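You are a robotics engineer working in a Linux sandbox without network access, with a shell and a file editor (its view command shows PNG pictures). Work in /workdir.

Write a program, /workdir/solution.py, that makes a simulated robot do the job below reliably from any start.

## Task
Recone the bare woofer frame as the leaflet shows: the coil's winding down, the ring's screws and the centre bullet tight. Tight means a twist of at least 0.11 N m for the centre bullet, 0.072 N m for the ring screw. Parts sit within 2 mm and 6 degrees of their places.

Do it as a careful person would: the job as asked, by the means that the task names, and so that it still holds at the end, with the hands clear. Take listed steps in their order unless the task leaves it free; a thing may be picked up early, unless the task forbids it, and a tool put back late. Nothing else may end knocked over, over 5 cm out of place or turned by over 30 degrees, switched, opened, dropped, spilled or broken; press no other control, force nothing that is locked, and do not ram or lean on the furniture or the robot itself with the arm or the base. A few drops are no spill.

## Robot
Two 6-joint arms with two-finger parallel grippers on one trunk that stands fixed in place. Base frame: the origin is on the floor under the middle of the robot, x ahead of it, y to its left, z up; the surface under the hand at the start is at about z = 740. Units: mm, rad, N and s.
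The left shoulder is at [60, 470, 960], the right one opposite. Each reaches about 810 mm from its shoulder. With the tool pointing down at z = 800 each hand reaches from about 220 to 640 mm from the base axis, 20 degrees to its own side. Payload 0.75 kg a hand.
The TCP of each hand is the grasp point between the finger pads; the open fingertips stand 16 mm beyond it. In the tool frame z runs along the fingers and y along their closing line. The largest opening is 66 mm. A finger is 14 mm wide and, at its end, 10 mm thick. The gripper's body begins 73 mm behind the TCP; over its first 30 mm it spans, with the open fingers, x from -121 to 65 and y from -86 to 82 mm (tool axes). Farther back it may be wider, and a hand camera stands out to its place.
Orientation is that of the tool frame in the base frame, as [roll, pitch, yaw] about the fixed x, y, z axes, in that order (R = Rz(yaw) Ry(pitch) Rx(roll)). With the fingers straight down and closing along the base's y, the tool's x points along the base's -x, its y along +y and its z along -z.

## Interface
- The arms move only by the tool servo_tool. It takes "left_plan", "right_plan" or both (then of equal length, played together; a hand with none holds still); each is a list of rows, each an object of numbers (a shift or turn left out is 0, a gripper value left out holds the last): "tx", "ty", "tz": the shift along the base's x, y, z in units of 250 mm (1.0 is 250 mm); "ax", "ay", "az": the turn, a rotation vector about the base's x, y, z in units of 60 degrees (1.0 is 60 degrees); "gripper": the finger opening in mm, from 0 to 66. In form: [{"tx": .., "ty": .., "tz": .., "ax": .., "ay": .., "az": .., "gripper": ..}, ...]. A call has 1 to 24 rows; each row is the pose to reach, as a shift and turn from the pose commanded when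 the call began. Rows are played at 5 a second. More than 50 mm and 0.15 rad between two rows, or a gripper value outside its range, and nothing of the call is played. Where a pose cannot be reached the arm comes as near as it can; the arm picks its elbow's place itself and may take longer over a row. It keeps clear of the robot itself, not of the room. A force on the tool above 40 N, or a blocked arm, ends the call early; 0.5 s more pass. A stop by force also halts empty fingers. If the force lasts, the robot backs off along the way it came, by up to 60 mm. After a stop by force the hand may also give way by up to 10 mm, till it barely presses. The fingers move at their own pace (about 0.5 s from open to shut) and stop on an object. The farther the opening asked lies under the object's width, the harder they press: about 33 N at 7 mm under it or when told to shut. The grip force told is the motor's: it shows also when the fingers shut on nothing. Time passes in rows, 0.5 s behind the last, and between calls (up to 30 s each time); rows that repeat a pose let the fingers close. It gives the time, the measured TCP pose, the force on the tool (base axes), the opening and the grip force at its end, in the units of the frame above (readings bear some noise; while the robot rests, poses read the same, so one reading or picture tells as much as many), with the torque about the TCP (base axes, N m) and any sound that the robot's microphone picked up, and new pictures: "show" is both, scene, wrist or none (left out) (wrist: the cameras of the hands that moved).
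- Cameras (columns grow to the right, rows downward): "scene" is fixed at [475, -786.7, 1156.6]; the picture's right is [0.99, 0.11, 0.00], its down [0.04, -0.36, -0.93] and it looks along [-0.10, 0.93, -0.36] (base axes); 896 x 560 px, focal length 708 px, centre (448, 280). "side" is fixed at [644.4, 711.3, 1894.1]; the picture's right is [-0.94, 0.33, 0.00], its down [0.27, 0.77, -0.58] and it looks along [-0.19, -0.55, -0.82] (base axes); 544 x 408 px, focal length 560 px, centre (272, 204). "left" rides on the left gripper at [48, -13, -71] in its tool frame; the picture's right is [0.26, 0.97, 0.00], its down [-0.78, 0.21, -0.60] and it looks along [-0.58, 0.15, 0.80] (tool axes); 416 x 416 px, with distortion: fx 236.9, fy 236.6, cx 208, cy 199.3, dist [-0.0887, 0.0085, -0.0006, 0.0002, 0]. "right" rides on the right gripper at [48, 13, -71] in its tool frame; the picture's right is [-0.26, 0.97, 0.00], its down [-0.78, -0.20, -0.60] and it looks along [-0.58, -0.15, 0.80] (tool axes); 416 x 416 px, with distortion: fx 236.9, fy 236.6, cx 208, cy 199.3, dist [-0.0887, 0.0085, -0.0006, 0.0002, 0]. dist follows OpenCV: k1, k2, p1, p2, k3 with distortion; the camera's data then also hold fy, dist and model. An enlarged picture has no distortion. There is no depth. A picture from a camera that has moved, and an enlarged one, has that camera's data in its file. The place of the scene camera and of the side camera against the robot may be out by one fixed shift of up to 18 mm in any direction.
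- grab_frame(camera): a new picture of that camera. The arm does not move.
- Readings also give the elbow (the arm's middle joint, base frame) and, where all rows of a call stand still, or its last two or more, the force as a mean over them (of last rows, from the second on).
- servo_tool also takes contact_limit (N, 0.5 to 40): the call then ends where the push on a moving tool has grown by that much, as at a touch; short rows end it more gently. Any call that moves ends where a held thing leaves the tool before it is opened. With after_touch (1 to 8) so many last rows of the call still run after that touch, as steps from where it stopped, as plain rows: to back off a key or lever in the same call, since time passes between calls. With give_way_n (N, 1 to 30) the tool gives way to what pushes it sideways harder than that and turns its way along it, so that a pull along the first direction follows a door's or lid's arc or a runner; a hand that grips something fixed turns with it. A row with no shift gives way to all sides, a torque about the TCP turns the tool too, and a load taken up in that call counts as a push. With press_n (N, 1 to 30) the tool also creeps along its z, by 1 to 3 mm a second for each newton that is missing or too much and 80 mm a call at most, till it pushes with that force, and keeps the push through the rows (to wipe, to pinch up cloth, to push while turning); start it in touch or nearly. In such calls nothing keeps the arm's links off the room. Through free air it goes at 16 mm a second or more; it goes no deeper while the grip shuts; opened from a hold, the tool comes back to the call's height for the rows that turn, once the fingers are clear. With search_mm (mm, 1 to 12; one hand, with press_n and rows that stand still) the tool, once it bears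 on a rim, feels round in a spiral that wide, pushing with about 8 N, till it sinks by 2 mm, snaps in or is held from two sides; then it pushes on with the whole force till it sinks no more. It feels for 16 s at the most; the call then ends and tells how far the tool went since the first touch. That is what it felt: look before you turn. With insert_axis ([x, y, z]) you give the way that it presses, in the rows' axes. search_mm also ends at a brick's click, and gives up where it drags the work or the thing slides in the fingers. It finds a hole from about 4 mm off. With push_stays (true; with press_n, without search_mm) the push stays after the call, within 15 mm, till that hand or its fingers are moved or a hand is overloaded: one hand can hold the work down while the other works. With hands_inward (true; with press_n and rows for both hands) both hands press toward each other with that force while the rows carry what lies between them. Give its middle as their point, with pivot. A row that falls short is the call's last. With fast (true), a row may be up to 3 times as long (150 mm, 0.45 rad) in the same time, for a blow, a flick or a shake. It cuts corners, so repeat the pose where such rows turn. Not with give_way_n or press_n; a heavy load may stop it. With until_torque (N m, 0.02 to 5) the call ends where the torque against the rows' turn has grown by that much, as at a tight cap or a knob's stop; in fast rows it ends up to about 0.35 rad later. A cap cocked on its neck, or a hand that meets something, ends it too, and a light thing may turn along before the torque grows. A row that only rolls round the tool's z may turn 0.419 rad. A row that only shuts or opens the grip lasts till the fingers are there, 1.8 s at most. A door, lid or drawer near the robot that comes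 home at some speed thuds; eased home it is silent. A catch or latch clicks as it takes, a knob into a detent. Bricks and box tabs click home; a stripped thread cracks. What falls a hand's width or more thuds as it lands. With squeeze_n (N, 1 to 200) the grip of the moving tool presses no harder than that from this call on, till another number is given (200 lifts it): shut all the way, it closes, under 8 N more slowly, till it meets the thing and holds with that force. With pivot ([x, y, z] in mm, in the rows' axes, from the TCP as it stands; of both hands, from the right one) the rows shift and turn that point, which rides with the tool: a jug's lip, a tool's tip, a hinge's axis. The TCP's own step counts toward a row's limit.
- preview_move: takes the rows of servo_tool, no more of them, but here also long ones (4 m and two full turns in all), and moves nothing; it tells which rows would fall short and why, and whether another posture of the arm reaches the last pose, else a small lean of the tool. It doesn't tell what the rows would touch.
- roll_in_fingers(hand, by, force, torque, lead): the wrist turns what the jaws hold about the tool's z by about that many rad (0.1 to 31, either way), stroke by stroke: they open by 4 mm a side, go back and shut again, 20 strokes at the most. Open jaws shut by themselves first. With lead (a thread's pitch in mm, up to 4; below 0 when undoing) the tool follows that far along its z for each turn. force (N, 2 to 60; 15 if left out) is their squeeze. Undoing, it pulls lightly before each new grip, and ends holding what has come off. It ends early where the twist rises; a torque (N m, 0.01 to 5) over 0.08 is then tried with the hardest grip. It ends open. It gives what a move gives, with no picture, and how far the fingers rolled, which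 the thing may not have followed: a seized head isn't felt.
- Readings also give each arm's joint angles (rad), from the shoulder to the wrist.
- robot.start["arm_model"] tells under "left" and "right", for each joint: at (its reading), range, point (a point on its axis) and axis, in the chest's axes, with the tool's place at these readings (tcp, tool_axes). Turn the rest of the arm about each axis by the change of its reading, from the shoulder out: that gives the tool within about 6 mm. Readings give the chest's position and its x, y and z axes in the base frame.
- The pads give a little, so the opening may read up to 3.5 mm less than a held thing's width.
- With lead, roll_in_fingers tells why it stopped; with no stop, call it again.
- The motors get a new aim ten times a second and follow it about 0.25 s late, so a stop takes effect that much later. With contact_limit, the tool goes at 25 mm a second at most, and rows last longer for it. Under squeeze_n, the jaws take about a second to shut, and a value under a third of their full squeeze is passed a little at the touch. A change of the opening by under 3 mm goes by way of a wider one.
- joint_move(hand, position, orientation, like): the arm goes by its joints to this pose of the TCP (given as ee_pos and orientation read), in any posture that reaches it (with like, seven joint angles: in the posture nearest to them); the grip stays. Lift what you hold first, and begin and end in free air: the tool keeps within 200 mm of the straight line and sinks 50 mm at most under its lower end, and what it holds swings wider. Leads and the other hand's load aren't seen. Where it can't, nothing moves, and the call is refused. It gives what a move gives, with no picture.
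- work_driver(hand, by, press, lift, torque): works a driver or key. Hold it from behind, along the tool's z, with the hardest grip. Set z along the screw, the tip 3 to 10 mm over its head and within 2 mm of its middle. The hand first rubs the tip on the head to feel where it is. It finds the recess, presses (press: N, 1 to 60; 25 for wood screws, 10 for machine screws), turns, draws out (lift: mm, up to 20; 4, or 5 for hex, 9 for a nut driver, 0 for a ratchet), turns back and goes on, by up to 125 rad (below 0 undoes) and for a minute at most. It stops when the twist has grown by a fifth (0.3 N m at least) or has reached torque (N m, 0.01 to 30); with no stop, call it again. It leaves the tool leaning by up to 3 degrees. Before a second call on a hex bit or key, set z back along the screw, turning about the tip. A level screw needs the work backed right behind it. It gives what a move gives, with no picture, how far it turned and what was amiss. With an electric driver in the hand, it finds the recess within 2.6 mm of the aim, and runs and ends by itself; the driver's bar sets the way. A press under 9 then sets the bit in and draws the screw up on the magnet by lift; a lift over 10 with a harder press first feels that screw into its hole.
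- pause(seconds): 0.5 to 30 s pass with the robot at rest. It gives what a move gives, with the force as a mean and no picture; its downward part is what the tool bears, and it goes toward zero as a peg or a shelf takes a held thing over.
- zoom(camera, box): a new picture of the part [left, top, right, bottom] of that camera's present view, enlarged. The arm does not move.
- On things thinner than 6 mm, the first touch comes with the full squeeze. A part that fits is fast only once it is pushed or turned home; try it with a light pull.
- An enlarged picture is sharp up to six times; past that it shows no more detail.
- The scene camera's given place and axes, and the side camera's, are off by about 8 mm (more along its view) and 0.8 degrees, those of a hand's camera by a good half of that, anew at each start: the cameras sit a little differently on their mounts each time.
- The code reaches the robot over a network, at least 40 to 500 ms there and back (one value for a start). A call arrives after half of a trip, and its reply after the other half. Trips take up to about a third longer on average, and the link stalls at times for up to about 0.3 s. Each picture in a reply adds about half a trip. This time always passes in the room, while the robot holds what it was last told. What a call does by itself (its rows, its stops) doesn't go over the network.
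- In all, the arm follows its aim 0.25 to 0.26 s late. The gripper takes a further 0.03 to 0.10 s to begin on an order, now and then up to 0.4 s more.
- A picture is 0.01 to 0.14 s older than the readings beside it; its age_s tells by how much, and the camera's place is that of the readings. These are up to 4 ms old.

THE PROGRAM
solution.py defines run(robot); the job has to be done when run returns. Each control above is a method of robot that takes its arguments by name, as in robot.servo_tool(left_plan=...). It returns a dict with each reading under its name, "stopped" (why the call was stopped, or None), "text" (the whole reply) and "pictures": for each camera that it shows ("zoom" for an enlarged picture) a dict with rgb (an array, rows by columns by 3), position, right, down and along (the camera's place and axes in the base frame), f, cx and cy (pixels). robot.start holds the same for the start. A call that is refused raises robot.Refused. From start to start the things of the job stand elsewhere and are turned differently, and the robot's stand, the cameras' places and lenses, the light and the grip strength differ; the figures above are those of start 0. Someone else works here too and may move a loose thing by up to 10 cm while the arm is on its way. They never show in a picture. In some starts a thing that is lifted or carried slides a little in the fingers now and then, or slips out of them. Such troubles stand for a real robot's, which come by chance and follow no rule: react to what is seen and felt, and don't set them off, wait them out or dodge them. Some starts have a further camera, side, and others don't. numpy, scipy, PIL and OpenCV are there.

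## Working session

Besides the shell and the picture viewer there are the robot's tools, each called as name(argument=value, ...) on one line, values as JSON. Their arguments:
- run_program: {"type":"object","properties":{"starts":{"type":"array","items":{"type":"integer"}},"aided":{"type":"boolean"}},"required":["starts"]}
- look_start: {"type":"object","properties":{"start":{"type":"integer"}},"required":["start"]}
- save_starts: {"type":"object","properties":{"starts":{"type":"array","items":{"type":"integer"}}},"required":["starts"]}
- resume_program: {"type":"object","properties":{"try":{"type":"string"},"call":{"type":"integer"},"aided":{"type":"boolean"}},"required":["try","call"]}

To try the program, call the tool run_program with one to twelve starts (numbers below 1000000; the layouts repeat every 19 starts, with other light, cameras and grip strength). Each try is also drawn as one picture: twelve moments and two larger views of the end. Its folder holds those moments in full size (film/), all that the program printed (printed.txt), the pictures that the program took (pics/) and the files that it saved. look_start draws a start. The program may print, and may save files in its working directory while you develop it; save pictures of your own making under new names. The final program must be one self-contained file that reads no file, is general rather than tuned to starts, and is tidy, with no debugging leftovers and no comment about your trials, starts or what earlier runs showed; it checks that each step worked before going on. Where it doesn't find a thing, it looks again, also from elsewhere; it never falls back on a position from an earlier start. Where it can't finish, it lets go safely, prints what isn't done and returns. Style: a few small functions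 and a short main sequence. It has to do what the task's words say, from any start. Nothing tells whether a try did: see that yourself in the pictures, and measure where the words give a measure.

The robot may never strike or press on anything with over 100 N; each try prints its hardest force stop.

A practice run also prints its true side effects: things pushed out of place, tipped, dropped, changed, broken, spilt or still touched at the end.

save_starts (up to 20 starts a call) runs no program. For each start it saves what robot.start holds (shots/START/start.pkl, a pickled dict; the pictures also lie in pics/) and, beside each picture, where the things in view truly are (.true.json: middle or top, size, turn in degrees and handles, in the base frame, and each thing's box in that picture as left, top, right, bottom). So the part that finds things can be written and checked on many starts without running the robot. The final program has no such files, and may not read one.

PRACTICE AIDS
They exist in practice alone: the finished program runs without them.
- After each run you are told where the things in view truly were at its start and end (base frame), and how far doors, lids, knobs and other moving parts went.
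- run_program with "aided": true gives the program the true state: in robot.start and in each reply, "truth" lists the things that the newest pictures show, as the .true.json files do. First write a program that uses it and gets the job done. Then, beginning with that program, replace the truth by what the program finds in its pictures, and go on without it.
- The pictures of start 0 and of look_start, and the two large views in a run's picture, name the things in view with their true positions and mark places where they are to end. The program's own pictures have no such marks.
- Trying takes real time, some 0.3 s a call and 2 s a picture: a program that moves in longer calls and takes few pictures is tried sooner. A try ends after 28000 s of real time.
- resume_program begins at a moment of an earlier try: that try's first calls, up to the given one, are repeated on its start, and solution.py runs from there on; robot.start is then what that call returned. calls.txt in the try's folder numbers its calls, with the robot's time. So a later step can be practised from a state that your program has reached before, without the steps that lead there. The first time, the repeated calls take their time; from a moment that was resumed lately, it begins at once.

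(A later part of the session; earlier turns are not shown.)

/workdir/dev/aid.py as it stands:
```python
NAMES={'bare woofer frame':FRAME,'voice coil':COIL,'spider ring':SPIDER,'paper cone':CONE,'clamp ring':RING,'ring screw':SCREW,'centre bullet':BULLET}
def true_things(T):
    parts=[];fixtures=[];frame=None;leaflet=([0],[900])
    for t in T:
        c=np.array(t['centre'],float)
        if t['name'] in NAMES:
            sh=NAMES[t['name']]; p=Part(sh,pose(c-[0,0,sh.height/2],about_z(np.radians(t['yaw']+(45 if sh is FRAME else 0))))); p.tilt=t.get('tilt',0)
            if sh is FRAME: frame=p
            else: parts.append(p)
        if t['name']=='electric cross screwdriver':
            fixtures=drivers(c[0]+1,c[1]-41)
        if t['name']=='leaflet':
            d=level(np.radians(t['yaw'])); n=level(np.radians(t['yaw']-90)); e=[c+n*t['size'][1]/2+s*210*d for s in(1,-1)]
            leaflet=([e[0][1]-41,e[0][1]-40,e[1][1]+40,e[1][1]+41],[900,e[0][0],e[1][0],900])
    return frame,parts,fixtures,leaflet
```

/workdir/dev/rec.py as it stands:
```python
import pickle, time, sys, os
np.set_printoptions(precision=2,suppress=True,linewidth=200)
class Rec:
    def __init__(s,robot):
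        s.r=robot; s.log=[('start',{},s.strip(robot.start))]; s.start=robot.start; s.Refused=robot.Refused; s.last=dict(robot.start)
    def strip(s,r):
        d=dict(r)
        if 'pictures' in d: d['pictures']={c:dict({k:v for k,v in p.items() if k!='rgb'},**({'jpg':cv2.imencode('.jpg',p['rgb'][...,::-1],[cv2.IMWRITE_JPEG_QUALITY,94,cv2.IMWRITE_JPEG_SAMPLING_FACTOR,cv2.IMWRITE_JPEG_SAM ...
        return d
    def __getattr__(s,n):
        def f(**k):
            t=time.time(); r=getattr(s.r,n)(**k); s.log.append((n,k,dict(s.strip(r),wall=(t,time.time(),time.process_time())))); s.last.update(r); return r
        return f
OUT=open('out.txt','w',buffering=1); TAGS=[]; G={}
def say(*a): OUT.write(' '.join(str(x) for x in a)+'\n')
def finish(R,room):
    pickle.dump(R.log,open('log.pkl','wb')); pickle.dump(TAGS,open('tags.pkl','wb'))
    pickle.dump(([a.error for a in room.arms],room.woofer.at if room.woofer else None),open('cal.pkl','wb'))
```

```bash
cd /workdir && ls && wc -l src/*.py dev/trace.py && cat dev/trace.py && cat dev/e20.py && cat build.sh
```

```text
__pycache__
build.sh
dev
mont.py
pics
runs
shots
solution.py
src
src_026
src_028
src_029
src_030
start0
v
   91 src/a_geometry.py
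  181 src/b_arm.py
  149 src/c_parts.py
  137 src/d_vision.py
  149 src/e_finding.py
  194 src/f_planning.py
   69 src/g_calibrate.py
  109 src/h_survey.py
  243 src/i_handling.py
   60 src/z_main.py
   75 dev/trace.py
 1457 total
def true_of(R,shape):
    return [t for t in R.last.get('truth',[]) if NAMES.get(t['name']) is shape or (shape is RINGED_FRAME and NAMES.get(t['name']) is FRAME)]
def short(t): return f"{t['centre']} y{t['yaw']:.0f} t{t.get('tilt',0)}"
def truth_now(R,camera='scene'):
    T={}
    for t in R.grab_frame(camera=camera).get('truth',[]):
        if t['name'] in NAMES: T.setdefault(NAMES[t['name']].name,[]).append(t)
    return T
def told(p): return f"{p.shape.name} {p.middle().round(1)} t{np.degrees(np.arccos(np.clip(p.at[2,2],-1,1))):.0f}" if p else 'None'
_refit=refit
def refit(part,views,spread,reaches=(4,2,1,.5),least=None,axes=np.eye(3)):
    was=part.at; q=_refit(part,views,spread,reaches,least,axes); g=gap(was,part.at); who=sys._getframe(1).f_code.co_name
    if who=='<listcomp>': who=sys._getframe(2).f_code.co_name
    if who=='settle': who=sys._getframe(2).f_code.co_name.replace('<listcomp>','recognise')+'/s'
    if (least or 1)>.1 and who not in('sight','sight/s'):
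        T=true_of(views[0].arm.robot,part.shape) if not who.startswith('find') else []
        t=min(T,key=lambda t:norm(t['centre']-part.middle())) if T else None
        say('  fit',who,part.shape.name,[v.call for v in views][-3:],g[:3],np.degrees(g[3:]).round(1),round(q,2),'at',part.middle().round(1),*(['true',short(t)] if t else []))
        if not who.startswith('find'):
            for v in views: TAGS.append((f'{who} {part.shape.name}{"+" if part.shape is RINGED_FRAME else ""} {q:.2f}',v.call,part.at))
    return q
_vi=View.__init__
def _init(s,arm,*a,**k): _vi(s,arm,*a,**k); s.call=len(arm.robot.log)-1
View.__init__=_init
_c=Arm.stride
def _stride(a,goal,way,sink):
    r=_c(a,goal,way,sink); f=a.load.at if a.load else pose(TIP); g=gap(goal@f,a.tool()@f); say('      c',len(a.robot.log)-1,round(sink,1),g[:3].round(1),round(np.degrees(norm(g[3:])),1),a.force.round(),round(a.lag[1]*1000)); return r
Arm.stride=_stride
_d=Arm.approach
def _approach(a,*p,**k): r=_d(a,*p,**k); say('    approach',sys._getframe(1).f_code.co_name,round(r,2)); return r
Arm.approach=_approach
_n=Arm.note
def _note(a,r):
    _n(a,r); x=[l for l in r.get('text','').split('\n') if not l.startswith(('left_','right_','clock','chest','left joints','right joints','stops so','truth'))]
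    if x and hasattr(a,'mount'): say('    !!',len(a.robot.log)-1,[l[:150] for l in x])
    if time.time()-G['t0']>G.get('limit',4500): say('TIME UP'); raise SystemExit
    return r
Arm.note=_note
_g=Arm.grip
def _grip(a,o,**k):
    r=_g(a,o,**k)
    if o==0: say('    grip',len(a.robot.log)-1,a.opening,r[a.name+'_finger_force'])
    return r
Arm.grip=_grip
def traced(name,show):
    f=globals()[name]
    def g(*a,**k):
        R=G['R']; say('>',name,len(R.log),'t',R.last['clock'],'w',round(time.time()-G['t0']),'cpu',round(time.process_time()),*[x.name if isinstance(x,(Shape,Arm)) else told(x) if isinstance(x,Part) else x.round() for x in a if isinstance(x,(Shape,Arm,Part)) or getattr(x,'shape',0)==(3,)])
        try: r=f(*a,**k)
        except Trouble as t: say('< TROUBLE',name,t); raise
        if show: say('<',name,show(r,*a))
        return r
    globals()[name]=g
traced('plan',lambda r,*a:f"{r[0].name} {told(r[1])} tilt {np.degrees(np.arccos(-r[2][2,2])):.0f} span {r[0].span(r[1].at@r[2]):.0f} place {told(r[3]) if isinstance(r[3],Part) else r[3]}")
traced('survey',lambda r,room:[(p.shape.name,p.middle().round().tolist()) for p in room.parts]+[np.round(room.fixtures[:1]).tolist(),room.leaflet[1].min(),len(room.free)])
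traced('calibrate',lambda r,room,*a:[np.round([np.median(abs(e.misses(room.woofer.at,a.error))) for e in a.sightings],1).tolist() for a in room.arms])
traced('take_stance',lambda r,*a:f"{r[0].name} z {placed(r[1],[0,0,16])[2]:.1f} sweep {r[2]:.1f} span {r[0].span(r[0].tool()):.0f} tilt {np.degrees(np.arccos(min(1,-r[0].tool()[2,2]))):.0f}")
for _name in('sighted','examine'): traced(_name,lambda r,*a:told(r))
for _name in('pick','insert','tighten','set_down','find_frame','gather','draw_near'): traced(_name,None)
_roll=roll
def roll(arm,angle,opening,*p,**k):
    r=_roll(arm,angle,opening,*p,**k); T=arm.tool()
    say('    roll',len(arm.robot.log)-1,round(angle,2),round(r,3),k,'tw %.2f'%(np.array(arm.reply[arm.name+'_moment'])@T[:3,2]),'STOP'*bool(arm.reply['stopped']),placed(T,[0,0,16]),arm.force,arm.opening); return r
_ri=Room.__init__
def _rinit(s,r): G['room']=s; _ri(s,r)
Room.__init__=_rinit
def recorded(robot,job):
    R=G['R']=Rec(robot); G['t0']=time.time()
    try: job(R)
    except SystemExit: print('TIME UP')
    finally: say('END t',R.last['clock'],'w',round(time.time()-G['t0'])); finish(R,G['room'])
_h=Arm.hover
def _hover(a,goal,*p,**k):
    m=gap(goal,a.tool())[:3]; n=len(a.robot.log); _h(a,goal,*p,**k); g=gap(goal,a.tool()); say('      h',n,len(a.robot.log)-n,m,'->',g[:3],round(np.degrees(norm(g[3:])),1),(a.lag*1000).round()[:5])
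Arm.hover=_hover
# the full job, traced; with aid, the truth is logged after some strokes
def near_state(room,arm,why):
    T=truth_now(G['R'],room.other(arm).name); c=arm.tool()[:3,3]; F=T.get('frame',[None])[0]
    S=[t for t in T.get('screw',[])+T.get('bullet',[]) if norm((t['centre']-c)[:2])<14 and t['centre'][2]>790]
    say('   ST',why,[short(t) for t in S+[F] if t],[(t['yaw']-F['yaw'])%360 for t in S if F])
_stroke=stroke
def stroke(arm,part,*a):
    r=_stroke(arm,part,*a); why=f'turned {part.turned:.2f} held {r[0]}'
    if 'truth' in G['R'].start: near_state(G['room'],arm,why)
    else: say('   ST',why,[],[])
    return r
_run=run
def run(robot): recorded(robot,_run)
#!/bin/bash
# build.sh: final program;  build.sh dev/eN.py: program + recorder + experiment
cd /workdir; if [ -n "$1" ]; then cat src/*.py dev/rec.py dev/aid.py dev/trace.py "$@" > solution.py; else cat src/*.py > solution.py; fi; python3 -m py_compile solution.py
```

```bash
cd /workdir && cat src/a_geometry.py src/b_arm.py src/c_parts.py
```

```text
"""Recone the woofer: coil, spider, cone, clamp ring, four screws, centre bullet.

The arms' readings are off by millimetres and degrees, so each arm is first calibrated on the woofer
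frame with its hand camera. Parts are located, on the bench and in the fingers, by fitting their outlines.
Lengths are in mm; poses are 4 x 4 matrices in the base frame.
"""
from contextlib import suppress
from dataclasses import dataclass
from itertools import combinations, islice, product, zip_longest

import cv2
import numpy as np
from scipy.optimize import least_squares, linear_sum_assignment
from scipy.spatial.transform import Rotation

BENCH = 740.0
RIM = 805.0
UP = np.array([0.0, 0.0, 1.0])
CHANCE = np.random.default_rng(0)
inv, norm = np.linalg.inv, np.linalg.norm


class Trouble(Exception):
    """A step could not be done."""


# ---------------------------------------------------------------- geometry

def turn(vector):
    return cv2.Rodrigues(np.array(vector, float))[0]


def turn_vector(rotation):
    return Rotation.from_matrix(rotation).as_rotvec()


def about_y(angle):
    return turn([0, angle, 0])


def about_z(angle):
    return turn([0, 0, angle])


def pose(position=(0, 0, 0), rotation=None):
    matrix = np.eye(4)
    matrix[:3, 3] = position
    if rotation is not None:
        matrix[:3, :3] = rotation
    return matrix


def nudged(matrix, step):
    """The pose shifted by step[:3] and turned about its own origin by step[3:], both in the outer axes."""
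    return pose(matrix[:3, 3] + step[:3], turn(step[3:]) @ matrix[:3, :3])


def shifted(matrix, shift):
    return pose(matrix[:3, 3] + shift, matrix[:3, :3])


def gap(start, end):
    """The step that nudges one pose onto another."""
    return np.r_[end[:3, 3] - start[:3, 3], turn_vector(end[:3, :3] @ start[:3, :3].T)]


def placed(matrix, points):
    return np.asarray(points, float) @ matrix[:3, :3].T + matrix[:3, 3]


def heading(vector):
    return np.arctan2(vector[1], vector[0])


def level(angle):
    return np.stack([np.cos(angle), np.sin(angle), np.zeros_like(angle)], -1)


def wrapped(angle, period=2 * np.pi):
    return (angle + period / 2) % period - period / 2


def post(x, y, top, radius=0.0, depth=0.0, width=0.0):
    """An upright obstacle: all that lies within the radius of a rectangle."""
    return x, y, top, radius, depth / 2, width / 2


def hand_down(yaw, tilt=0.0):
    """Fingers down, leaning by tilt about their closing line so that they point toward yaw."""
    return about_z(yaw) @ about_y(np.pi - tilt)


# ---------------------------------------------------------------- arms

UPPER_ARM, UPPER_ARM_BEND, FOREARM, HAND = 305.85, 0.196, 300.0, 199.8
REACH = 597.0
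JOINT_GIVE = np.array([4.0, 7.5, 5.0, 25.0, 13.0, 0.0]) / 1000  # rad of lag for each N m
LEAD_UP = np.array([1.5, 8.0, 5.0, 2.0, 4.0, 2.0]) / 1000  # lag at which friction lets a joint go
LEAD_DOWN = np.array([1.5, 22.0, 5.0, 2.0, 4.0, 2.0]) / 1000
EASE = np.array([0, -30.5, -6.5, 0, 0, 0]) / 1000  # how far the command is ahead where friction bears none of the arm's weight
TIP = np.array([3.3, 0, 16])  # the middle of the fingers' ends
ROW_UNITS = np.repeat([250, np.pi / 3], 3)
DEGREE = np.pi / 180
ERROR_SPREAD = np.r_[np.array([1, 1, 1, 3, 3, 3]) * DEGREE, [4.0] * 3, [0.5 * DEGREE] * 2, [4.0] * 3, [0.5 * DEGREE] * 3]


def forward(q):
    """The tool's pose, seen from the shoulder, at these six joint angles."""
    waist, pitch = about_z(q[0]), q[1] + q[2]
    wrist = waist @ (UPPER_ARM * about_y(q[1] + UPPER_ARM_BEND)[:, 2] + FOREARM * about_y(pitch)[:, 2])
    rotation = waist @ about_y(pitch) @ about_z(q[3]) @ about_y(q[4]) @ about_z(q[5])
    return pose(wrist + HAND * rotation[:, 2], rotation)


def backward(tool):
    """The joint angles, elbow up, for a tool pose seen from the shoulder."""
    wrist = tool[:3, 3] - HAND * tool[:3, 2]
    span = min(norm(wrist), UPPER_ARM + FOREARM - 1e-3)
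    bend = np.arccos((span ** 2 - UPPER_ARM ** 2 - FOREARM ** 2) / (2 * UPPER_ARM * FOREARM))
    upper = np.arctan2(norm(wrist[:2]), wrist[2]) - np.arctan2(FOREARM * np.sin(bend), UPPER_ARM + FOREARM * np.cos(bend))
    rest = (about_z(heading(wrist)) @ about_y(upper + bend)).T @ tool[:3, :3]
    return np.array([heading(wrist), upper - UPPER_ARM_BEND, bend + UPPER_ARM_BEND, heading(rest[:, 2]),
                     np.arccos(np.clip(rest[2, 2], -1, 1)), np.arctan2(rest[2, 1], -rest[2, 0])])


def jacobian(q):
    return np.array([gap(forward(q), forward(q + step)) for step in np.eye(6) * 1e-5]).T / 1e-5


def lead(travel):
    """How far the command must run ahead of joints that are to travel this way."""
    return np.where(travel > 0, LEAD_UP, LEAD_DOWN) * np.clip(travel / 0.004, -1, 1)


def camera_pose(picture):
    axes = np.array([picture["right"], picture["down"], picture["along"]]).T
    return pose(picture["position"], Rotation.from_matrix(axes).as_matrix())


class Arm:
    """One arm. Its poses are true ones: the readings, corrected by the calibrated errors."""

    def __init__(self, robot, name):
        self.robot, self.name = robot, name
        self.side = 1 if name == "left" else -1
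        self.shoulder = np.array(robot.start["arm_model"][name]["point"][1]) + robot.start["chest position"]
        self.error = np.zeros(len(ERROR_SPREAD))
        self.load, self.sightings, self.resting = None, [], False
        self.lens = robot.start["pictures"][name]
        self.note(robot.start)
        self.command = forward(self.q)
        self.mount = inv(shifted(forward(self.q), self.shoulder)) @ camera_pose(self.lens)

    def note(self, reply):
        rotation = Rotation.from_euler("xyz", reply[self.name + "_orientation"]).as_matrix()
        self.q = backward(pose(reply[self.name + "_ee_pos"] - self.shoulder, rotation))
        self.opening, self.angles = reply[self.name + "_gripper_width"], list(reply[self.name + "_joint angles"])
        self.reply, self.force = reply, np.array(reply[self.name + "_wrist_force"])
        moment = reply[self.name + "_moment"] - np.cross(HAND * rotation[:, 2], self.force) / 1000
        self.lag = -JOINT_GIVE * (jacobian(self.q).T @ np.r_[self.force / 1000, moment])
        return reply

    def base(self, error):
        return pose(self.shoulder + error[6:9], turn([error[9], error[10], 0]))

    def tool(self, q=None, error=None):
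        q, error = self.q if q is None else q, self.error if error is None else error
        return self.base(error) @ forward(q + error[:6])

    def eye(self, error=None):
        """The hand camera's pose in the tool frame."""
        return nudged(self.mount, (self.error if error is None else error)[11:])

    def joints(self, tool):
        return backward(inv(self.base(self.error)) @ tool) - self.error[:6]

    def span(self, tool):
        """How far the wrist is from the shoulder at this pose."""
        return norm(tool[:3, 3] - HAND * tool[:3, 2] - self.shoulder - self.error[6:9])

    def awkwardness(self, tool):
        """Small where the arm is at ease in this pose, and infinite where it is out of reach."""
        if not 200 < self.span(tool) < REACH:
            return np.inf
        q = self.joints(tool)
        if q[1] > 1.2 or abs(q[3]) > 1.6 or not 0.3 < q[4] < 2.1 or abs(q[5]) > 2.85:
            return np.inf
        return 0.03 * abs(q[3]) + 0.015 * abs(q[5]) + 0.3 * max(0, (self.span(tool) - 555) / 30) ** 2

    def play(self, steps, gripper=None, **options):
        """Plays rows given as steps, in mm and rad, from the present command."""
        rows = [dict(zip(("tx", "ty", "tz", "ax", "ay", "az"), map(float, step / ROW_UNITS))) for step in steps]
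        if gripper is not None:
            rows = [dict(row, gripper=float(gripper)) for row in rows]
        reply = self.note(self.robot.servo_tool(**{self.name + "_plan": rows}, **options))
        self.command = nudged(self.command, steps[-1])
        if self.load and self.opening < 0.35 * self.load.shape.width:
            lost, self.load = self.load, None
            raise Trouble(f"the {lost.shape.name} slipped out of the fingers")
        return reply

    def order(self, command, like):
        """Commands a pose outright, as the arm reads it. Only from here to the next stop is the command known exactly."""
        position, angles = command[:3, 3] + self.shoulder, Rotation.from_matrix(command[:3, :3]).as_euler("xyz")
        self.note(self.robot.joint_move(hand=self.name, position=position.tolist(), orientation=angles.tolist(), like=like))
        self.command = command

    def follow(self, path, **options):
        """Plays a path of joint angles, leading each joint so that friction does not bend it."""
        for first in range(0, len(path), 22):
            part, command = [self.q] + path[first:first + 22], forward(self.q + self.lag)
            steps = [gap(command, forward(b + lead((b - a) * len(path)))) for a, b in zip(part, part[1:])]
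            if self.play([steps[0] / 2] + steps + steps[-1:], **options)["stopped"]:
                return False
        return True

    def line(self, goal, pace=25.0, start=None):
        start = self.tool() if start is None else start
        step = gap(start, goal)
        count = int(max(norm(step[:3]) / pace, norm(step[3:]) / 0.09)) + 1
        return [self.joints(nudged(start, step * (i + 1) / count)) for i in range(count)]

    def arc(self, goal, start=None):
        start, end = self.q if start is None else self.joints(start), self.joints(goal)
        poses = [forward(q) for q in np.linspace(start, end, 9)]
        steps = np.array([gap(a, b) for a, b in zip(poses, poses[1:])])
        count = int(8 * max(norm(steps[:, :3], axis=1).max() / 28, norm(steps[:, 3:], axis=1).max() / 0.11)) + 1
        return list(np.linspace(start, end, count + 1)[1:])

    def move(self, goal, pace=25.0, **options):
        return self.follow(self.line(goal, pace), **options)

    def stride(self, goal, way, length):
        """One short step along a way. It also takes off half of what the fingers' ends, or the held part, are off the line to a pose."""
        front = self.load.at if self.load else pose(TIP)
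        miss = gap(self.tool() @ front, goal @ front)
        step = np.r_[0.55 * (miss[:3] - miss[:3] @ way * way) + length * way, 0.3 * miss[3:]]
        step = gap(self.tool(), nudged(self.tool() @ front, step) @ inv(front))
        self.play([step / 2, step])

    def approach(self, goal, way=-UP, till=0.0, push=3.0, pace=5.0):
        """Strides on till the hand is only so far short of a pose, or something bears it with this push; returns how far it is."""
        friction = 1000 * LEAD_DOWN[1] / JOINT_GIVE[1] / norm(placed(goal, [0, 0, -HAND])[:2] - self.shoulder[:2])
        short = [gap(self.tool(), goal)[:3] @ way]
        while short[-1] > till + 0.7 and len(short) < 30:
            self.stride(goal, way, (short[-1] - till) / np.ceil((short[-1] - till) / pace))
            short.append(gap(self.tool(), goal)[:3] @ way)
            patience = 3 if self.force[2] > friction + push else 8
            if self.reply["stopped"] or len(short) >= patience and short[-patience] - short[-1] < 1.5:
                break
        return short[-1]

    def hover(self, goal):
        """Homes in on a near pose by waist and wrist. The shoulder is only urged toward its height, so that a touch bends nothing."""
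        weights = np.array([1, 1, 0.5, 15, 15, 15])
        for count in range(4):
            miss = gap(self.tool(), goal)
            if count and norm(miss[:2]) < 0.7 and miss[2] > -3:
                break
            effect = jacobian(self.q + self.error[:6]) * [1, 0, 0, 1, 1, 1] * weights[:, None]
            travel = np.clip(np.linalg.lstsq(effect, miss * [1, 1, 0, 1, 1, 1] * weights, rcond=None)[0], -0.03, 0.03)
            aim = self.q + travel + EASE * (0.3 + self.span(goal) / 760)
            aim[1:3] += np.clip(-0.006 * miss[2], -0.011, 0.023), self.joints(goal)[2] - self.q[2]
            led, eased = (gap(self.command, forward(aim + share * lead(travel))) for share in (1, 0))
            self.play([led, led, eased])

    def relax(self):
        """Stops pushing: the command goes to where the arm is."""
        self.follow([self.q])

    def grip(self, opening, **options):
        return self.play([np.zeros(6)] * 2, gripper=opening, **options)


# ---------------------------------------------------------------- the parts

# Edge colours are mixes of red, green and blue that rise where an outline is crossed outward.
BRIGHTER = np.array([1, 1, 1]) / 3
GREENER = np.array([-1, 1, 0.0])
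BLUER = np.array([-0.5, -0.5, 1])
NEAR, FAR, ALL = 1, -1, 0

# Tones are greenness, blueness and brightness against the bench's: their middles and their spreads.
BARE = (0, 0, 0), (0.07, 0.07, 0.7)
BLACK = (-0.16, 0.07, -0.85), (0.12, 0.12, 0.5)
RED = (-1.07, -0.5, -0.3), (0.35, 0.3, 1)
YELLOW = (-0.38, -0.97, -0.5), (0.2, 0.3, 1)
AMBER = (-0.47, -0.68, -0.5), (0.15, 0.22, 0.8)
WOOD = (-0.39, -0.45, -0.05), (0.12, 0.15, 0.5)
STEEL = (-0.14, 0.05, 0), (0.08, 0.07, 0.7)
PAPER = (-0.17, 0, 0.25), (0.08, 0.1, 0.4)


def silhouette(body, eye, spacing):
    """Points round a convex turned body as seen from eye, and the outward normals of the planes of sight there."""
    rims = np.vstack([radius * level(np.linspace(0, 2 * np.pi, 32, endpoint=False)) + z * UP for radius, z in body])
    axes = np.linalg.svd([rims.mean(axis=0) - eye])[2]
    seen = (rims - eye) @ axes.T
    corners = rims[cv2.convexHull(np.float32(seen[:, 1:] / seen[:, :1]), returnPoints=False)[:, 0]]
    sides = np.roll(corners, -1, axis=0) - corners
    ends = np.cumsum(norm(sides @ axes[1:].T, axis=1))
    along = np.interp(np.arange(0, ends[-1], spacing), np.r_[0, ends], np.arange(len(ends) + 1))
    which = along.astype(int)
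    points = corners[which] + (along - which)[:, None] * sides[which]
    normals = np.cross(points - eye, sides[which])
    return points, normals * np.sign(normals @ (eye - rims.mean(axis=0)))[:, None]


@dataclass(eq=False)
class Shape:
    """A turned part, with its origin under its middle. Heights in the woofer count from the frame's foot."""
    name: str
    radius: float
    height: float
    mark: tuple  # its tone, and the height and the two radii at which that shows from above
    circles: list = ()  # edges: radius, z, side that shows, colour, and a middle if off the axis
    bodies: list = ()  # convex bodies whose silhouettes show, the upper first, each as its corners (radius, z)
    holes: tuple = ()  # how many there are on the hole circle, their height and the colour that stands out there
    least: float = 0.4  # the share of its outline that must be found
    stands: float = 0  # how high over the bench it waits
    leans: float = 0  # and how far from level
    lies: float = 0  # the tilt at which it lies if it can fall over
    slant: float = 0.55  # how far the hand may lean in the woofer
    grip_height: float = 0  # where the fingers end on it
    width: float = 0  # how wide it is there
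    entry: float = 0  # the height of its bottom where it first meets the woofer
    seat: float = 0  # where it comes to rest
    drop: float = -3  # how high over that the fingers stop lowering it
    proud: float = 2.5  # how high over it they may be held up
    push: float = 3  # how hard they then push
    home: float = 0  # where it is tight, if it has a thread
    thread: float = 0  # the angle that takes it there
    sunk: float = 0  # how much of it the woofer then hides
    turn_height: float = 0  # where in the woofer the fingers end as they begin to turn it
    torque: float = 0  # the twist that it must hold against, over and above the wrist's friction of about 0.13 N m
    pace: float = 0  # the angle of a row in trying that
    cinch: float = 0  # and the angle by which it is then turned on

    def hull(self):
        rim = self.radius * level(np.linspace(0, 2 * np.pi, 16, endpoint=False))
        return np.vstack([rim, rim + self.height * UP])

    def resting(self, spot, headings):
        """The poses in which it can stand or lie over a spot."""
        yield pose(spot)
        for angle in np.linspace(0, 2 * np.pi, headings * bool(self.lies), endpoint=False):
            lowest = (np.vstack(self.bodies) @ [-np.sin(self.lies), np.cos(self.lies)]).min()
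            yield pose(spot - self.height / 2 * level(angle) - lowest * UP, about_z(angle) @ about_y(self.lies))

    def outline(self, eye, lowest=0):
        """Points on the edges seen from eye, the outward normals of the planes of sight there, and their colours."""
        points, normals, colours = [np.zeros((0, 3))], [np.zeros((0, 3))], []
        for radius, z, side, colour, *middle in self.circles:
            outward = level(np.linspace(0, 2 * np.pi, int(24 + 2 * radius), endpoint=False))
            spots = radius * outward + z * UP + sum(middle)
            across = np.cross(np.cross(UP, outward), eye - spots) * np.sign(eye[2] - z)
            seen = side * np.sum(outward * (eye - spots), axis=1) * (eye[2] - z) >= 0 if side else np.full(len(spots), eye[2] > z)
            points += [spots[seen]]
            normals += [across[seen]]
            colours += [colour] * seen.sum()
        for body in self.bodies:
            spots, across = silhouette(body, eye, self.radius / 8)
            seen = ((spots - eye) @ normals[-1].T > 0).any(axis=1) | (body is self.bodies[0])
            points += [spots[seen]]
            normals += [across[seen]]
            colours += [GREENER] * seen.sum()
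        shown = np.vstack(points)[:, 2] >= lowest
        return np.vstack(points)[shown], np.vstack(normals)[shown], np.array(colours)[shown]


HOLE_CIRCLE = 68.0
HOLES = HOLE_CIRCLE * level(np.pi / 4 * np.arange(8))
INSERTS = HOLES[::2]
FRAME = Shape("frame", 75, 72, (BLACK, 65, 63, 74),
              [(74.7, 65, FAR, BRIGHTER), (74.7, 54, NEAR, BRIGHTER)]
              + [(4.66, 65, ALL, -BRIGHTER, spot) for spot in INSERTS] + [(3.26, 65, ALL, BRIGHTER, spot) for spot in INSERTS],
              holes=(4, 65, -BLUER))
COIL = Shape("coil", 14.5, 40, (AMBER, 39, 11, 15),
             [(12.4, 40, ALL, BRIGHTER)], [[(14.3, 0.5), (14.3, 40)]],
             lies=1.571, slant=0.6, grip_height=27, width=28.6, entry=26, seat=12, sunk=15)
SPIDER = Shape("spider", 29, 8, (YELLOW, 4, 16, 28),
               [(28.6, 2, FAR, BLUER), (28.7, 0.3, NEAR, BLUER), (18.5, 8, ALL, -BRIGHTER), (15, 8, ALL, BRIGHTER)],
               stands=10, slant=0.45, grip_height=3.3, width=37, entry=52, seat=34)
CONE = Shape("cone", 61.5, 28, (BLACK, 20, 28, 60),
             [(61.2, 22, FAR, BRIGHTER), (61.2, 19.5, NEAR, BRIGHTER), (21, 28, ALL, -BRIGHTER), (18.5, 28, ALL, BRIGHTER)],
             stands=4, leans=0.2, slant=0.45, grip_height=17, width=42, entry=52, seat=42, sunk=23)
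RING = Shape("ring", 75, 8, (RED, 6, 60, 74),
             [(74.8, 7.6, FAR, GREENER), (74.8, 0, NEAR, GREENER), (58.6, 7.6, NEAR, -GREENER), (58.6, 0, FAR, -GREENER)]
             + [(3.3, 7.6, NEAR, BRIGHTER, spot) for spot in HOLES],
             holes=(8, 7.6, -BRIGHTER), grip_height=1.5, width=16.2, entry=72, seat=65, drop=2.5, proud=3.3)
RINGED_FRAME = Shape("frame", 75, 78, (RED, 72, 60, 74), [(radius, z + 65, *rest) for radius, z, *rest in RING.circles],
                     holes=(8, 72.6, -BRIGHTER))
HOLE = Shape("hole", 3.2, 0, (RED, 0, 3, 6), [(3.15, 0, ALL, BRIGHTER)], least=0.55)
SCREW = Shape("screw", 4.5, 18, (STEEL, 15, 0, 4.5), [(3.6, 18, ALL, BRIGHTER), (2.85, 18, ALL, BRIGHTER)],
              [[(4.5, 14), (4.5, 17.1), (3.6, 18)], [(1.5, 0), (2.47, 1.1), (2.47, 14)]],
              least=0.6, lies=1.42, slant=1.1, grip_height=13, width=8.6, entry=73, seat=64, proud=4.5, push=0.5,
              home=59, thread=38.2, sunk=13, turn_height=75.5, torque=0.03, pace=0.4, cinch=2.4)
BULLET = Shape("bullet", 11.5, 74, (STEEL, 64, 0, 10), bodies=[[(11.5, 0), (11.5, 59), (10, 65), (6.2, 70.5), (2, 74)]],
               least=0.3, lies=1.571, slant=0.9, grip_height=48, width=23, entry=52, seat=30, home=26, thread=25, sunk=46,
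               turn_height=80, torque=0.06, pace=0.06, cinch=0.12)


class Part:
    """A thing of the job, where it was last seen, and how much of it is hidden from below."""

    def __init__(self, shape, at, sunk=0):
        self.shape, self.at, self.sunk, self.turned = shape, at, sunk, 0.0

    def middle(self):
        return placed(self.at, self.shape.height / 2 * UP)

    def hull(self):
        return placed(self.at, self.shape.hull())

    def post(self):
        return post(*self.middle()[:2], self.hull()[:, 2].max(), norm((self.hull() - self.middle())[:, :2], axis=1).max())

    def like_poses(self):
        """Its pose, turned about its axis in the ways that make no difference."""
        count = self.shape.holes[0] if self.shape.holes else 36 if abs(self.at[2, 2]) > 0.9 else 2
        return [self.at @ pose(rotation=about_z(2 * np.pi * i / count)) for i in range(count)]
```

```bash
cd /workdir && cat src/d_vision.py src/e_finding.py
```

```text
# ---------------------------------------------------------------- seeing

FINGER = np.array([[-2.3, 0, 16.3], [8.8, 0, 16.3], [8.8, 2, 16.3], [-25, 5, -60], [-25, 60, -60], [20, 7.5, -42], [20, 30, -42]])


def finger_points(opening, side):
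    return (FINGER + [0, opening / 2, 0]) * [1, side, 1]


def lens_pixel(arm, point):
    """Where a point shows in the hand camera's own, distorted picture, and how far ahead of it the point lies."""
    seen = placed(inv(arm.tool() @ arm.eye()), point)
    flat = seen[:2] / seen[2]
    square, (k1, k2) = flat @ flat, arm.lens["dist"][:2]
    return flat * (1 + k1 * square + k2 * square ** 2) * arm.lens["f"] + [arm.lens["cx"], arm.lens["cy"]], seen[2]


class View:
    """An enlarged picture from a hand camera, in log colours, with the fingers blanked out."""

    def __init__(self, arm, box):
        picture = arm.robot.zoom(camera=arm.name, box=[float(edge) for edge in box])["pictures"]["zoom"]
        self.arm, self.f, self.middle = arm, picture["f"], np.array([picture["cx"], picture["cy"]]) - 0.5
        self.q = backward(shifted(camera_pose(picture) @ inv(arm.mount), -arm.shoulder))
        self.rgb = picture["rgb"]
        self.colours = np.log(cv2.GaussianBlur(picture["rgb"].astype(np.float32), (0, 0), 0.7) + 10)
        green = self.colours[(abs(self.colours @ GREENER - 0.2) < 0.14) & (self.colours @ BLUER > -0.2)]
        self.bench = np.median(green, axis=0) if len(green) else np.full(3, np.nan)
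        for side in (-1, 1):
            self.blank(placed(arm.tool(self.q), finger_points(arm.opening, side)))

    def blank(self, points):
        cv2.fillConvexPoly(self.colours, cv2.convexHull(self.pixels(points).round().astype(np.int32)), (np.nan,) * 3)

    def camera(self, error=None):
        return self.arm.tool(self.q, error) @ self.arm.eye(error)

    def pixels(self, points, camera=None):
        seen = placed(inv(self.camera() if camera is None else camera), points)
        return seen[..., :2] / np.maximum(seen[..., 2:], 1) * self.f + self.middle

    def shows(self, part):
        pixels = self.pixels(part.hull())
        return (pixels.max(axis=0) > 0).all() and (pixels.min(axis=0) < len(self.rgb)).all()

    def sample(self, pixels):
        x, y = pixels.astype(np.float32).transpose(2, 0, 1)
        return cv2.remap(self.colours, x, y, cv2.INTER_LINEAR, borderValue=(np.nan,) * 3)


def look(arm, point, radius):
    """A view of a ball of this radius round a point, from where the hand is."""
    size = len(arm.lens["rgb"])
    pixel, depth = lens_pixel(arm, point)
    half = np.clip(radius * arm.lens["f"] / depth, size / 12, size / 2)
    pixel = np.clip(pixel, half, size - half)
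    return View(arm, np.r_[pixel - half, pixel + half])


def eyed(arm, part, margin=6):
    return look(arm, part.middle(), np.hypot(part.shape.radius, part.shape.height / 2) + margin)


def agreed(rises, normals):
    """Where, on its line across the outline, each edge lies at the one shift of the picture that suits most of them."""
    middle = (rises.shape[1] - 1) / 2
    shifts = np.mgrid[-middle:middle:41j, -middle:middle:41j].reshape(2, -1)
    places = np.rint(middle + normals @ shifts[:, norm(shifts, axis=0) <= middle]).astype(int)
    votes = np.take_along_axis(np.minimum(rises, 0.3), places, axis=1).sum(axis=0)
    return places[:, votes.argmax()]


class Edges:
    """The edges found in a view within reach (mm) of a part's outline, expected at a pose.

    On steel, which mirrors, any change of colour counts that goes across the outline rather than along it.
    """

    def __init__(self, view, part, at, reach):
        self.view, self.camera = view, view.camera()
        camera = inv(at) @ self.camera
        points, normals, colours = part.shape.outline(camera[:3, 3], part.sunk)
        normals = (normals @ camera[:3, :3])[:, :2]
        normals /= norm(normals, axis=1, keepdims=True)
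        self.pixel = max(np.median(placed(inv(camera), points)[:, 2]), 20) / view.f
        self.blur = max(1.0, 0.15 / self.pixel)
        count = int(max(reach / self.pixel / self.blur, 1.5) * 2) + 2
        steps = np.arange(-count, count + 1) * self.blur / 2
        expected = view.pixels(placed(at, points))
        lines = expected[:, None] + steps[:, None] * normals[:, None]
        shades = np.exp(view.sample(lines))
        visible = np.isfinite(shades[:, count - 3:count + 4]).all(axis=(1, 2))
        means = np.nansum(shades, axis=1, keepdims=True) / np.maximum(np.isfinite(shades).sum(axis=1, keepdims=True), 1)
        changes = shades[:, 3:] + shades[:, 2:-1] - shades[:, 1:-2] - shades[:, :-3]
        rises = likely = np.einsum("nsc,nc->ns", np.nan_to_num(changes / means), colours)
        if part.shape.mark[0] is STEEL:
            middles, aside = (lines[:, 1:-2] + lines[:, 2:-1]) / 2, normals[:, None, ::-1] * [self.blur, -self.blur]
            along = np.exp(view.sample(middles + aside)) - np.exp(view.sample(middles - aside))
            rises = 3 * np.fmax(norm(changes / (means + 20), axis=2) - 2 * norm(along / (means + 20), axis=2), 0)
            likely = rises * (abs(np.arange(rises.shape[1]) - agreed(rises, normals)[:, None]) < 4)
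        best = 1 + likely[:, 1:-1].argmax(axis=1)
        before, peak, after = (rises[np.arange(len(best)), best + i] for i in (-1, 0, 1))
        offsets = steps[best] + self.blur * (0.75 + (before - after) / np.minimum(before - 2 * peak + after, -1e-6) / 4)
        good = visible & (peak > 0.12) & (peak >= before) & (peak >= after)
        self.points, self.normals, self.visible = points[good], normals[good], visible.sum()
        self.found = (expected + offsets[:, None] * normals)[good]

    def misses(self, at, error=None):
        pixels = self.view.pixels(placed(at, self.points), self.camera if error is None else self.view.camera(error))
        return np.sum((pixels - self.found) * self.normals, axis=1) / self.blur


def tamed(misses, scale):
    """Residuals in which strays count for little."""
    return np.sign(misses) * np.sqrt(np.log1p((misses / scale) ** 2))


def refit(part, views, spread, reaches=(4, 2, 1, 0.5), least=None, axes=np.eye(3)):
    """Moves a part, free by spread along and about the axes, to suit the views; returns the share of its outline found, or 0."""
    def at(free):
        return nudged(part.at, np.kron(np.eye(2), axes) @ (free * spread))

    def misses(free):
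        tried = at(free)
        return np.concatenate([free] + [tamed(e.misses(tried), max(0.5, reach / e.pixel / e.blur / 4)) for e in edges])

    views, free = [view for view in views if view.shows(part)], np.zeros(6)
    for reach in reaches:
        edges = [Edges(view, part, at(free), reach) for view in views]
        free = least_squares(misses, free, max_nfev=8, ftol=1e-3).x
    share = sum(np.sum(abs(e.misses(at(free))) < max(1, 0.3 / e.pixel / e.blur)) for e in edges) / max(sum(e.visible for e in edges), 30)
    if share < (least or part.shape.least):
        return 0.0
    part.at = at(free)
    return share


# ---------------------------------------------------------------- finding

CELL = 1.5
PLAN = np.stack(np.meshgrid(np.arange(200, 700, CELL), np.arange(-560, 500, CELL), [0.0], indexing="ij"), -1)[:, :, 0]
WORK_AREA = (abs(PLAN - [460, 0, 0]) < [195, 440, 1]).all(axis=2)


def known_mean(layers):
    count = np.isfinite(layers).sum(axis=0)
    return np.where(count, np.nansum(layers, axis=0) / np.maximum(count, 1), np.nan)


def tone_plan(views, tone, height):
    """How well a plan of the bench, drawn at this height over it, shows a tone in the mean of the views."""
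    plans = []
    for view in views:
        tones = (view.colours - view.bench) @ np.array([GREENER, BLUER, BRIGHTER]).T
        likeness = np.exp(-np.sum(((tones - tone[0]) / tone[1]) ** 2, axis=2)).astype(np.float32)
        axes = np.array([[0, CELL, 0], [CELL, 0, 0], PLAN[0, 0] + (BENCH + height) * UP - view.camera()[:3, 3]]).T
        lens = np.array([[view.f, 0, view.middle[0]], [0, view.f, view.middle[1]], [0, 0, 1]])
        plans.append(cv2.warpPerspective(likeness, lens @ view.camera()[:3, :3].T @ axes, PLAN.shape[1::-1],
                                         flags=cv2.INTER_LINEAR | cv2.WARP_INVERSE_MAP, borderValue=np.nan))
    return known_mean(plans)


def ring_mean(plan, inner, outer):
    """The mean of a plan on a ring round each point, where enough of it is seen."""
    line = np.arange(-int(outer / CELL), int(outer / CELL) + 1) * CELL
    radii = np.hypot(line[:, None], line[None])
    kernel = ((radii >= inner) & (radii <= outer)).astype(np.float32)
    seen, total = (cv2.filter2D(layer.astype(np.float32), -1, kernel, borderType=cv2.BORDER_CONSTANT)
                   for layer in (np.isfinite(plan), np.nan_to_num(plan)))
    return np.where(seen > 0.35 * kernel.sum(), total / np.maximum(seen, 1), np.nan)


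def spots(views, shape, fallen=False):
    """Places on the bare bench where the shape's mark shows, the likeliest first."""
    tone, height, inner, outer = shape.mark
    height, clear = height + shape.stands, outer + 4
    if fallen:
        height, inner, clear = min(shape.mark[1], shape.radius), inner * (not shape.lies), max(outer, shape.height / 2) + 4
    plan = tone_plan(views, tone, height)
    score = ring_mean(plan, inner, outer) - 1.5 * np.nan_to_num(ring_mean(plan, clear, clear + 6))
    score = np.nan_to_num(score) * (ring_mean(tone_plan(views, BARE, height), clear, clear + 21) > (0.15 if fallen else 0.25))
    score *= (score > (0.17 if tone is STEEL and not fallen else 0.08)) * (0.4 + 0.6 * WORK_AREA)
    while score.max() > 0:
        spot = PLAN.reshape(-1, 3)[score.argmax()]
        yield spot + BENCH * UP
        score[norm(PLAN - spot, axis=2) < clear + 6] = 0


def hole_angle(part, views):
    """How far the part's holes are turned from where its pose has them."""
    count, z, colour = part.shape.holes
    angles = np.radians(np.arange(360))
    points = placed(part.at, (HOLE_CIRCLE + np.arange(-4, 5))[:, None, None] * level(angles) + z * UP)
    shades = np.vstack([view.sample(view.pixels(points)) @ colour for view in views])
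    folded = np.nan_to_num(known_mean((shades - np.nanmedian(shades)).reshape(-1, 360 // count)))
    return wrapped(angles[np.argmax(sum(np.roll(folded, shift) for shift in range(-3, 4)))], 2 * np.pi / count)


def settle(part, views, loose=0.0):
    """Fits a part that is only roughly placed; loose frees its height and tilt. Returns the share of its outline found."""
    leans, widest = part.shape.leans + loose, part.shape.radius / 2
    spread = [4, 4, 30 * leans, leans, leans, 0.1 * (part.at[2, 2] < 0.9)]
    refit(part, views, spread, np.minimum((10, 6, 4, 2), widest), least=0.1)
    if part.shape.holes:
        part.at, spread[5] = part.at @ pose(rotation=about_z(hole_angle(part, views))), 0.03
    return refit(part, views, spread, np.minimum((3, 2, 1, 0.5), widest))


def find(shape, views, count=1, yaw=0.0, loose=0.0):
    """Up to count upright parts of this shape. Those of steel are too faint to fit from afar."""
    parts = []
    for spot in islice(spots(views, shape), count + 3):
        part = Part(shape, pose(spot + shape.stands * UP, about_z(yaw)))
        if len(parts) < count and (shape.mark[0] is STEEL or settle(part, views, loose)):
            parts.append(part)
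    return parts


def slide(part, views):
    """Shifts a part sideways to where its outline crosses the most edges, and returns how marked these are."""
    step = max(part.shape.radius, part.shape.height) / 20
    shifts, marked = step * np.mgrid[-15:16, -15:16, 0:1].reshape(3, -1).T, 0
    for view in views:
        camera = inv(part.at) @ view.camera()
        points, normals, _ = part.shape.outline(camera[:3, 3], part.sunk)
        points, normals = placed(part.at, points) + shifts[:, None], normals @ part.at[:3, :3].T
        normals *= step / norm(normals, axis=1, keepdims=True)
        change = view.sample(view.pixels(points + normals)) - view.sample(view.pixels(points - normals))
        marked += np.minimum(np.nan_to_num(norm(change, axis=2) + 3 * abs(change @ GREENER)), 0.5).mean(axis=1)
    part.at = shifted(part.at, shifts[marked.argmax()])
    return marked.max()


def upend(part, views):
    """Turns the coil's pose end over end, and says so, if its red winding shows at the top."""
    redder = 0
    for view in views:
        camera = placed(inv(part.at), view.camera()[:3, 3])
        side = 14.3 * level(heading(camera) + np.linspace(-0.6, 0.6, 9)) + np.array([6, 34])[:, None, None] * UP
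        ends = np.median(view.sample(view.pixels(placed(part.at, side))) @ GREENER, axis=1)
        redder += np.nan_to_num(ends[0] - ends[1]) * max(0, norm(camera[:2]) - 20) / norm(camera)
    if redder > 0.02:
        part.at = part.at @ pose(COIL.height * UP, about_y(np.pi))
    return redder > 0.02


def recognise(shape, poses, views, sunk=0):
    """The part that the views show in about one of these poses, if they show one."""
    guesses = sorted((Part(shape, at, sunk) for at in poses), key=lambda part: -slide(part, views))[:4]
    shares = [settle(part, views, 0.03 if shape.lies else 0.1) for part in guesses]
    if max(shares) < max(shape.least, 0.45):
        return None
    part = guesses[np.argmax(shares)]
    if shape is COIL:
        upend(part, views)
    return part


def drivers(x, y):
    """The wooden block with its middle at this spot, and the two screwdrivers that stand in it."""
    return [post(x, y, 811, 0, 72, 190), post(x, y + 41, 967, 8, 30, 30), post(x - 6, y + 41, 856, 6, 52), post(x, y - 45, 938, 18)]


def find_drivers(views):
    wood = np.nan_to_num(tone_plan(views, WOOD, 70))
    score = cv2.blur(wood, (131, 53)) - cv2.blur(wood, (161, 83))
    row, column = np.unravel_index(score.argmax(), score.shape)
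    if score.max() < 0.1:
        return []
    across = np.pad(wood[row:row + 50, max(column - 60, 0):column + 60].mean(axis=1), (0, 3))
    return drivers(*PLAN[row, column, :2] + [CELL * np.argmax(across[:-3] - across[3:]) - 31, 0])


def find_leaflet(views):
    """The foot of the leaning leaflet, as x over y."""
    paper = cv2.blur(np.nan_to_num(tone_plan(views, PAPER, 0)), (25, 5)) * (PLAN[..., 0] > 570) > 0.45
    foot = np.where(paper.any(axis=0), PLAN[paper.argmax(axis=0), 0, 0], 900.0)
    return PLAN[0, :, 1], cv2.erode(foot[None], np.ones((1, 33), np.uint8))[0]


def find_free_spots(views):
    """Places in the middle of the bench with nothing near them."""
    bare = np.nan_to_num(ring_mean(tone_plan(views, BARE, 0), 0, 45))[60:190:25, 180:570:25]
    return PLAN[60:190:25, 180:570:25][bare > 0.8 * bare.max()] + BENCH * UP
```

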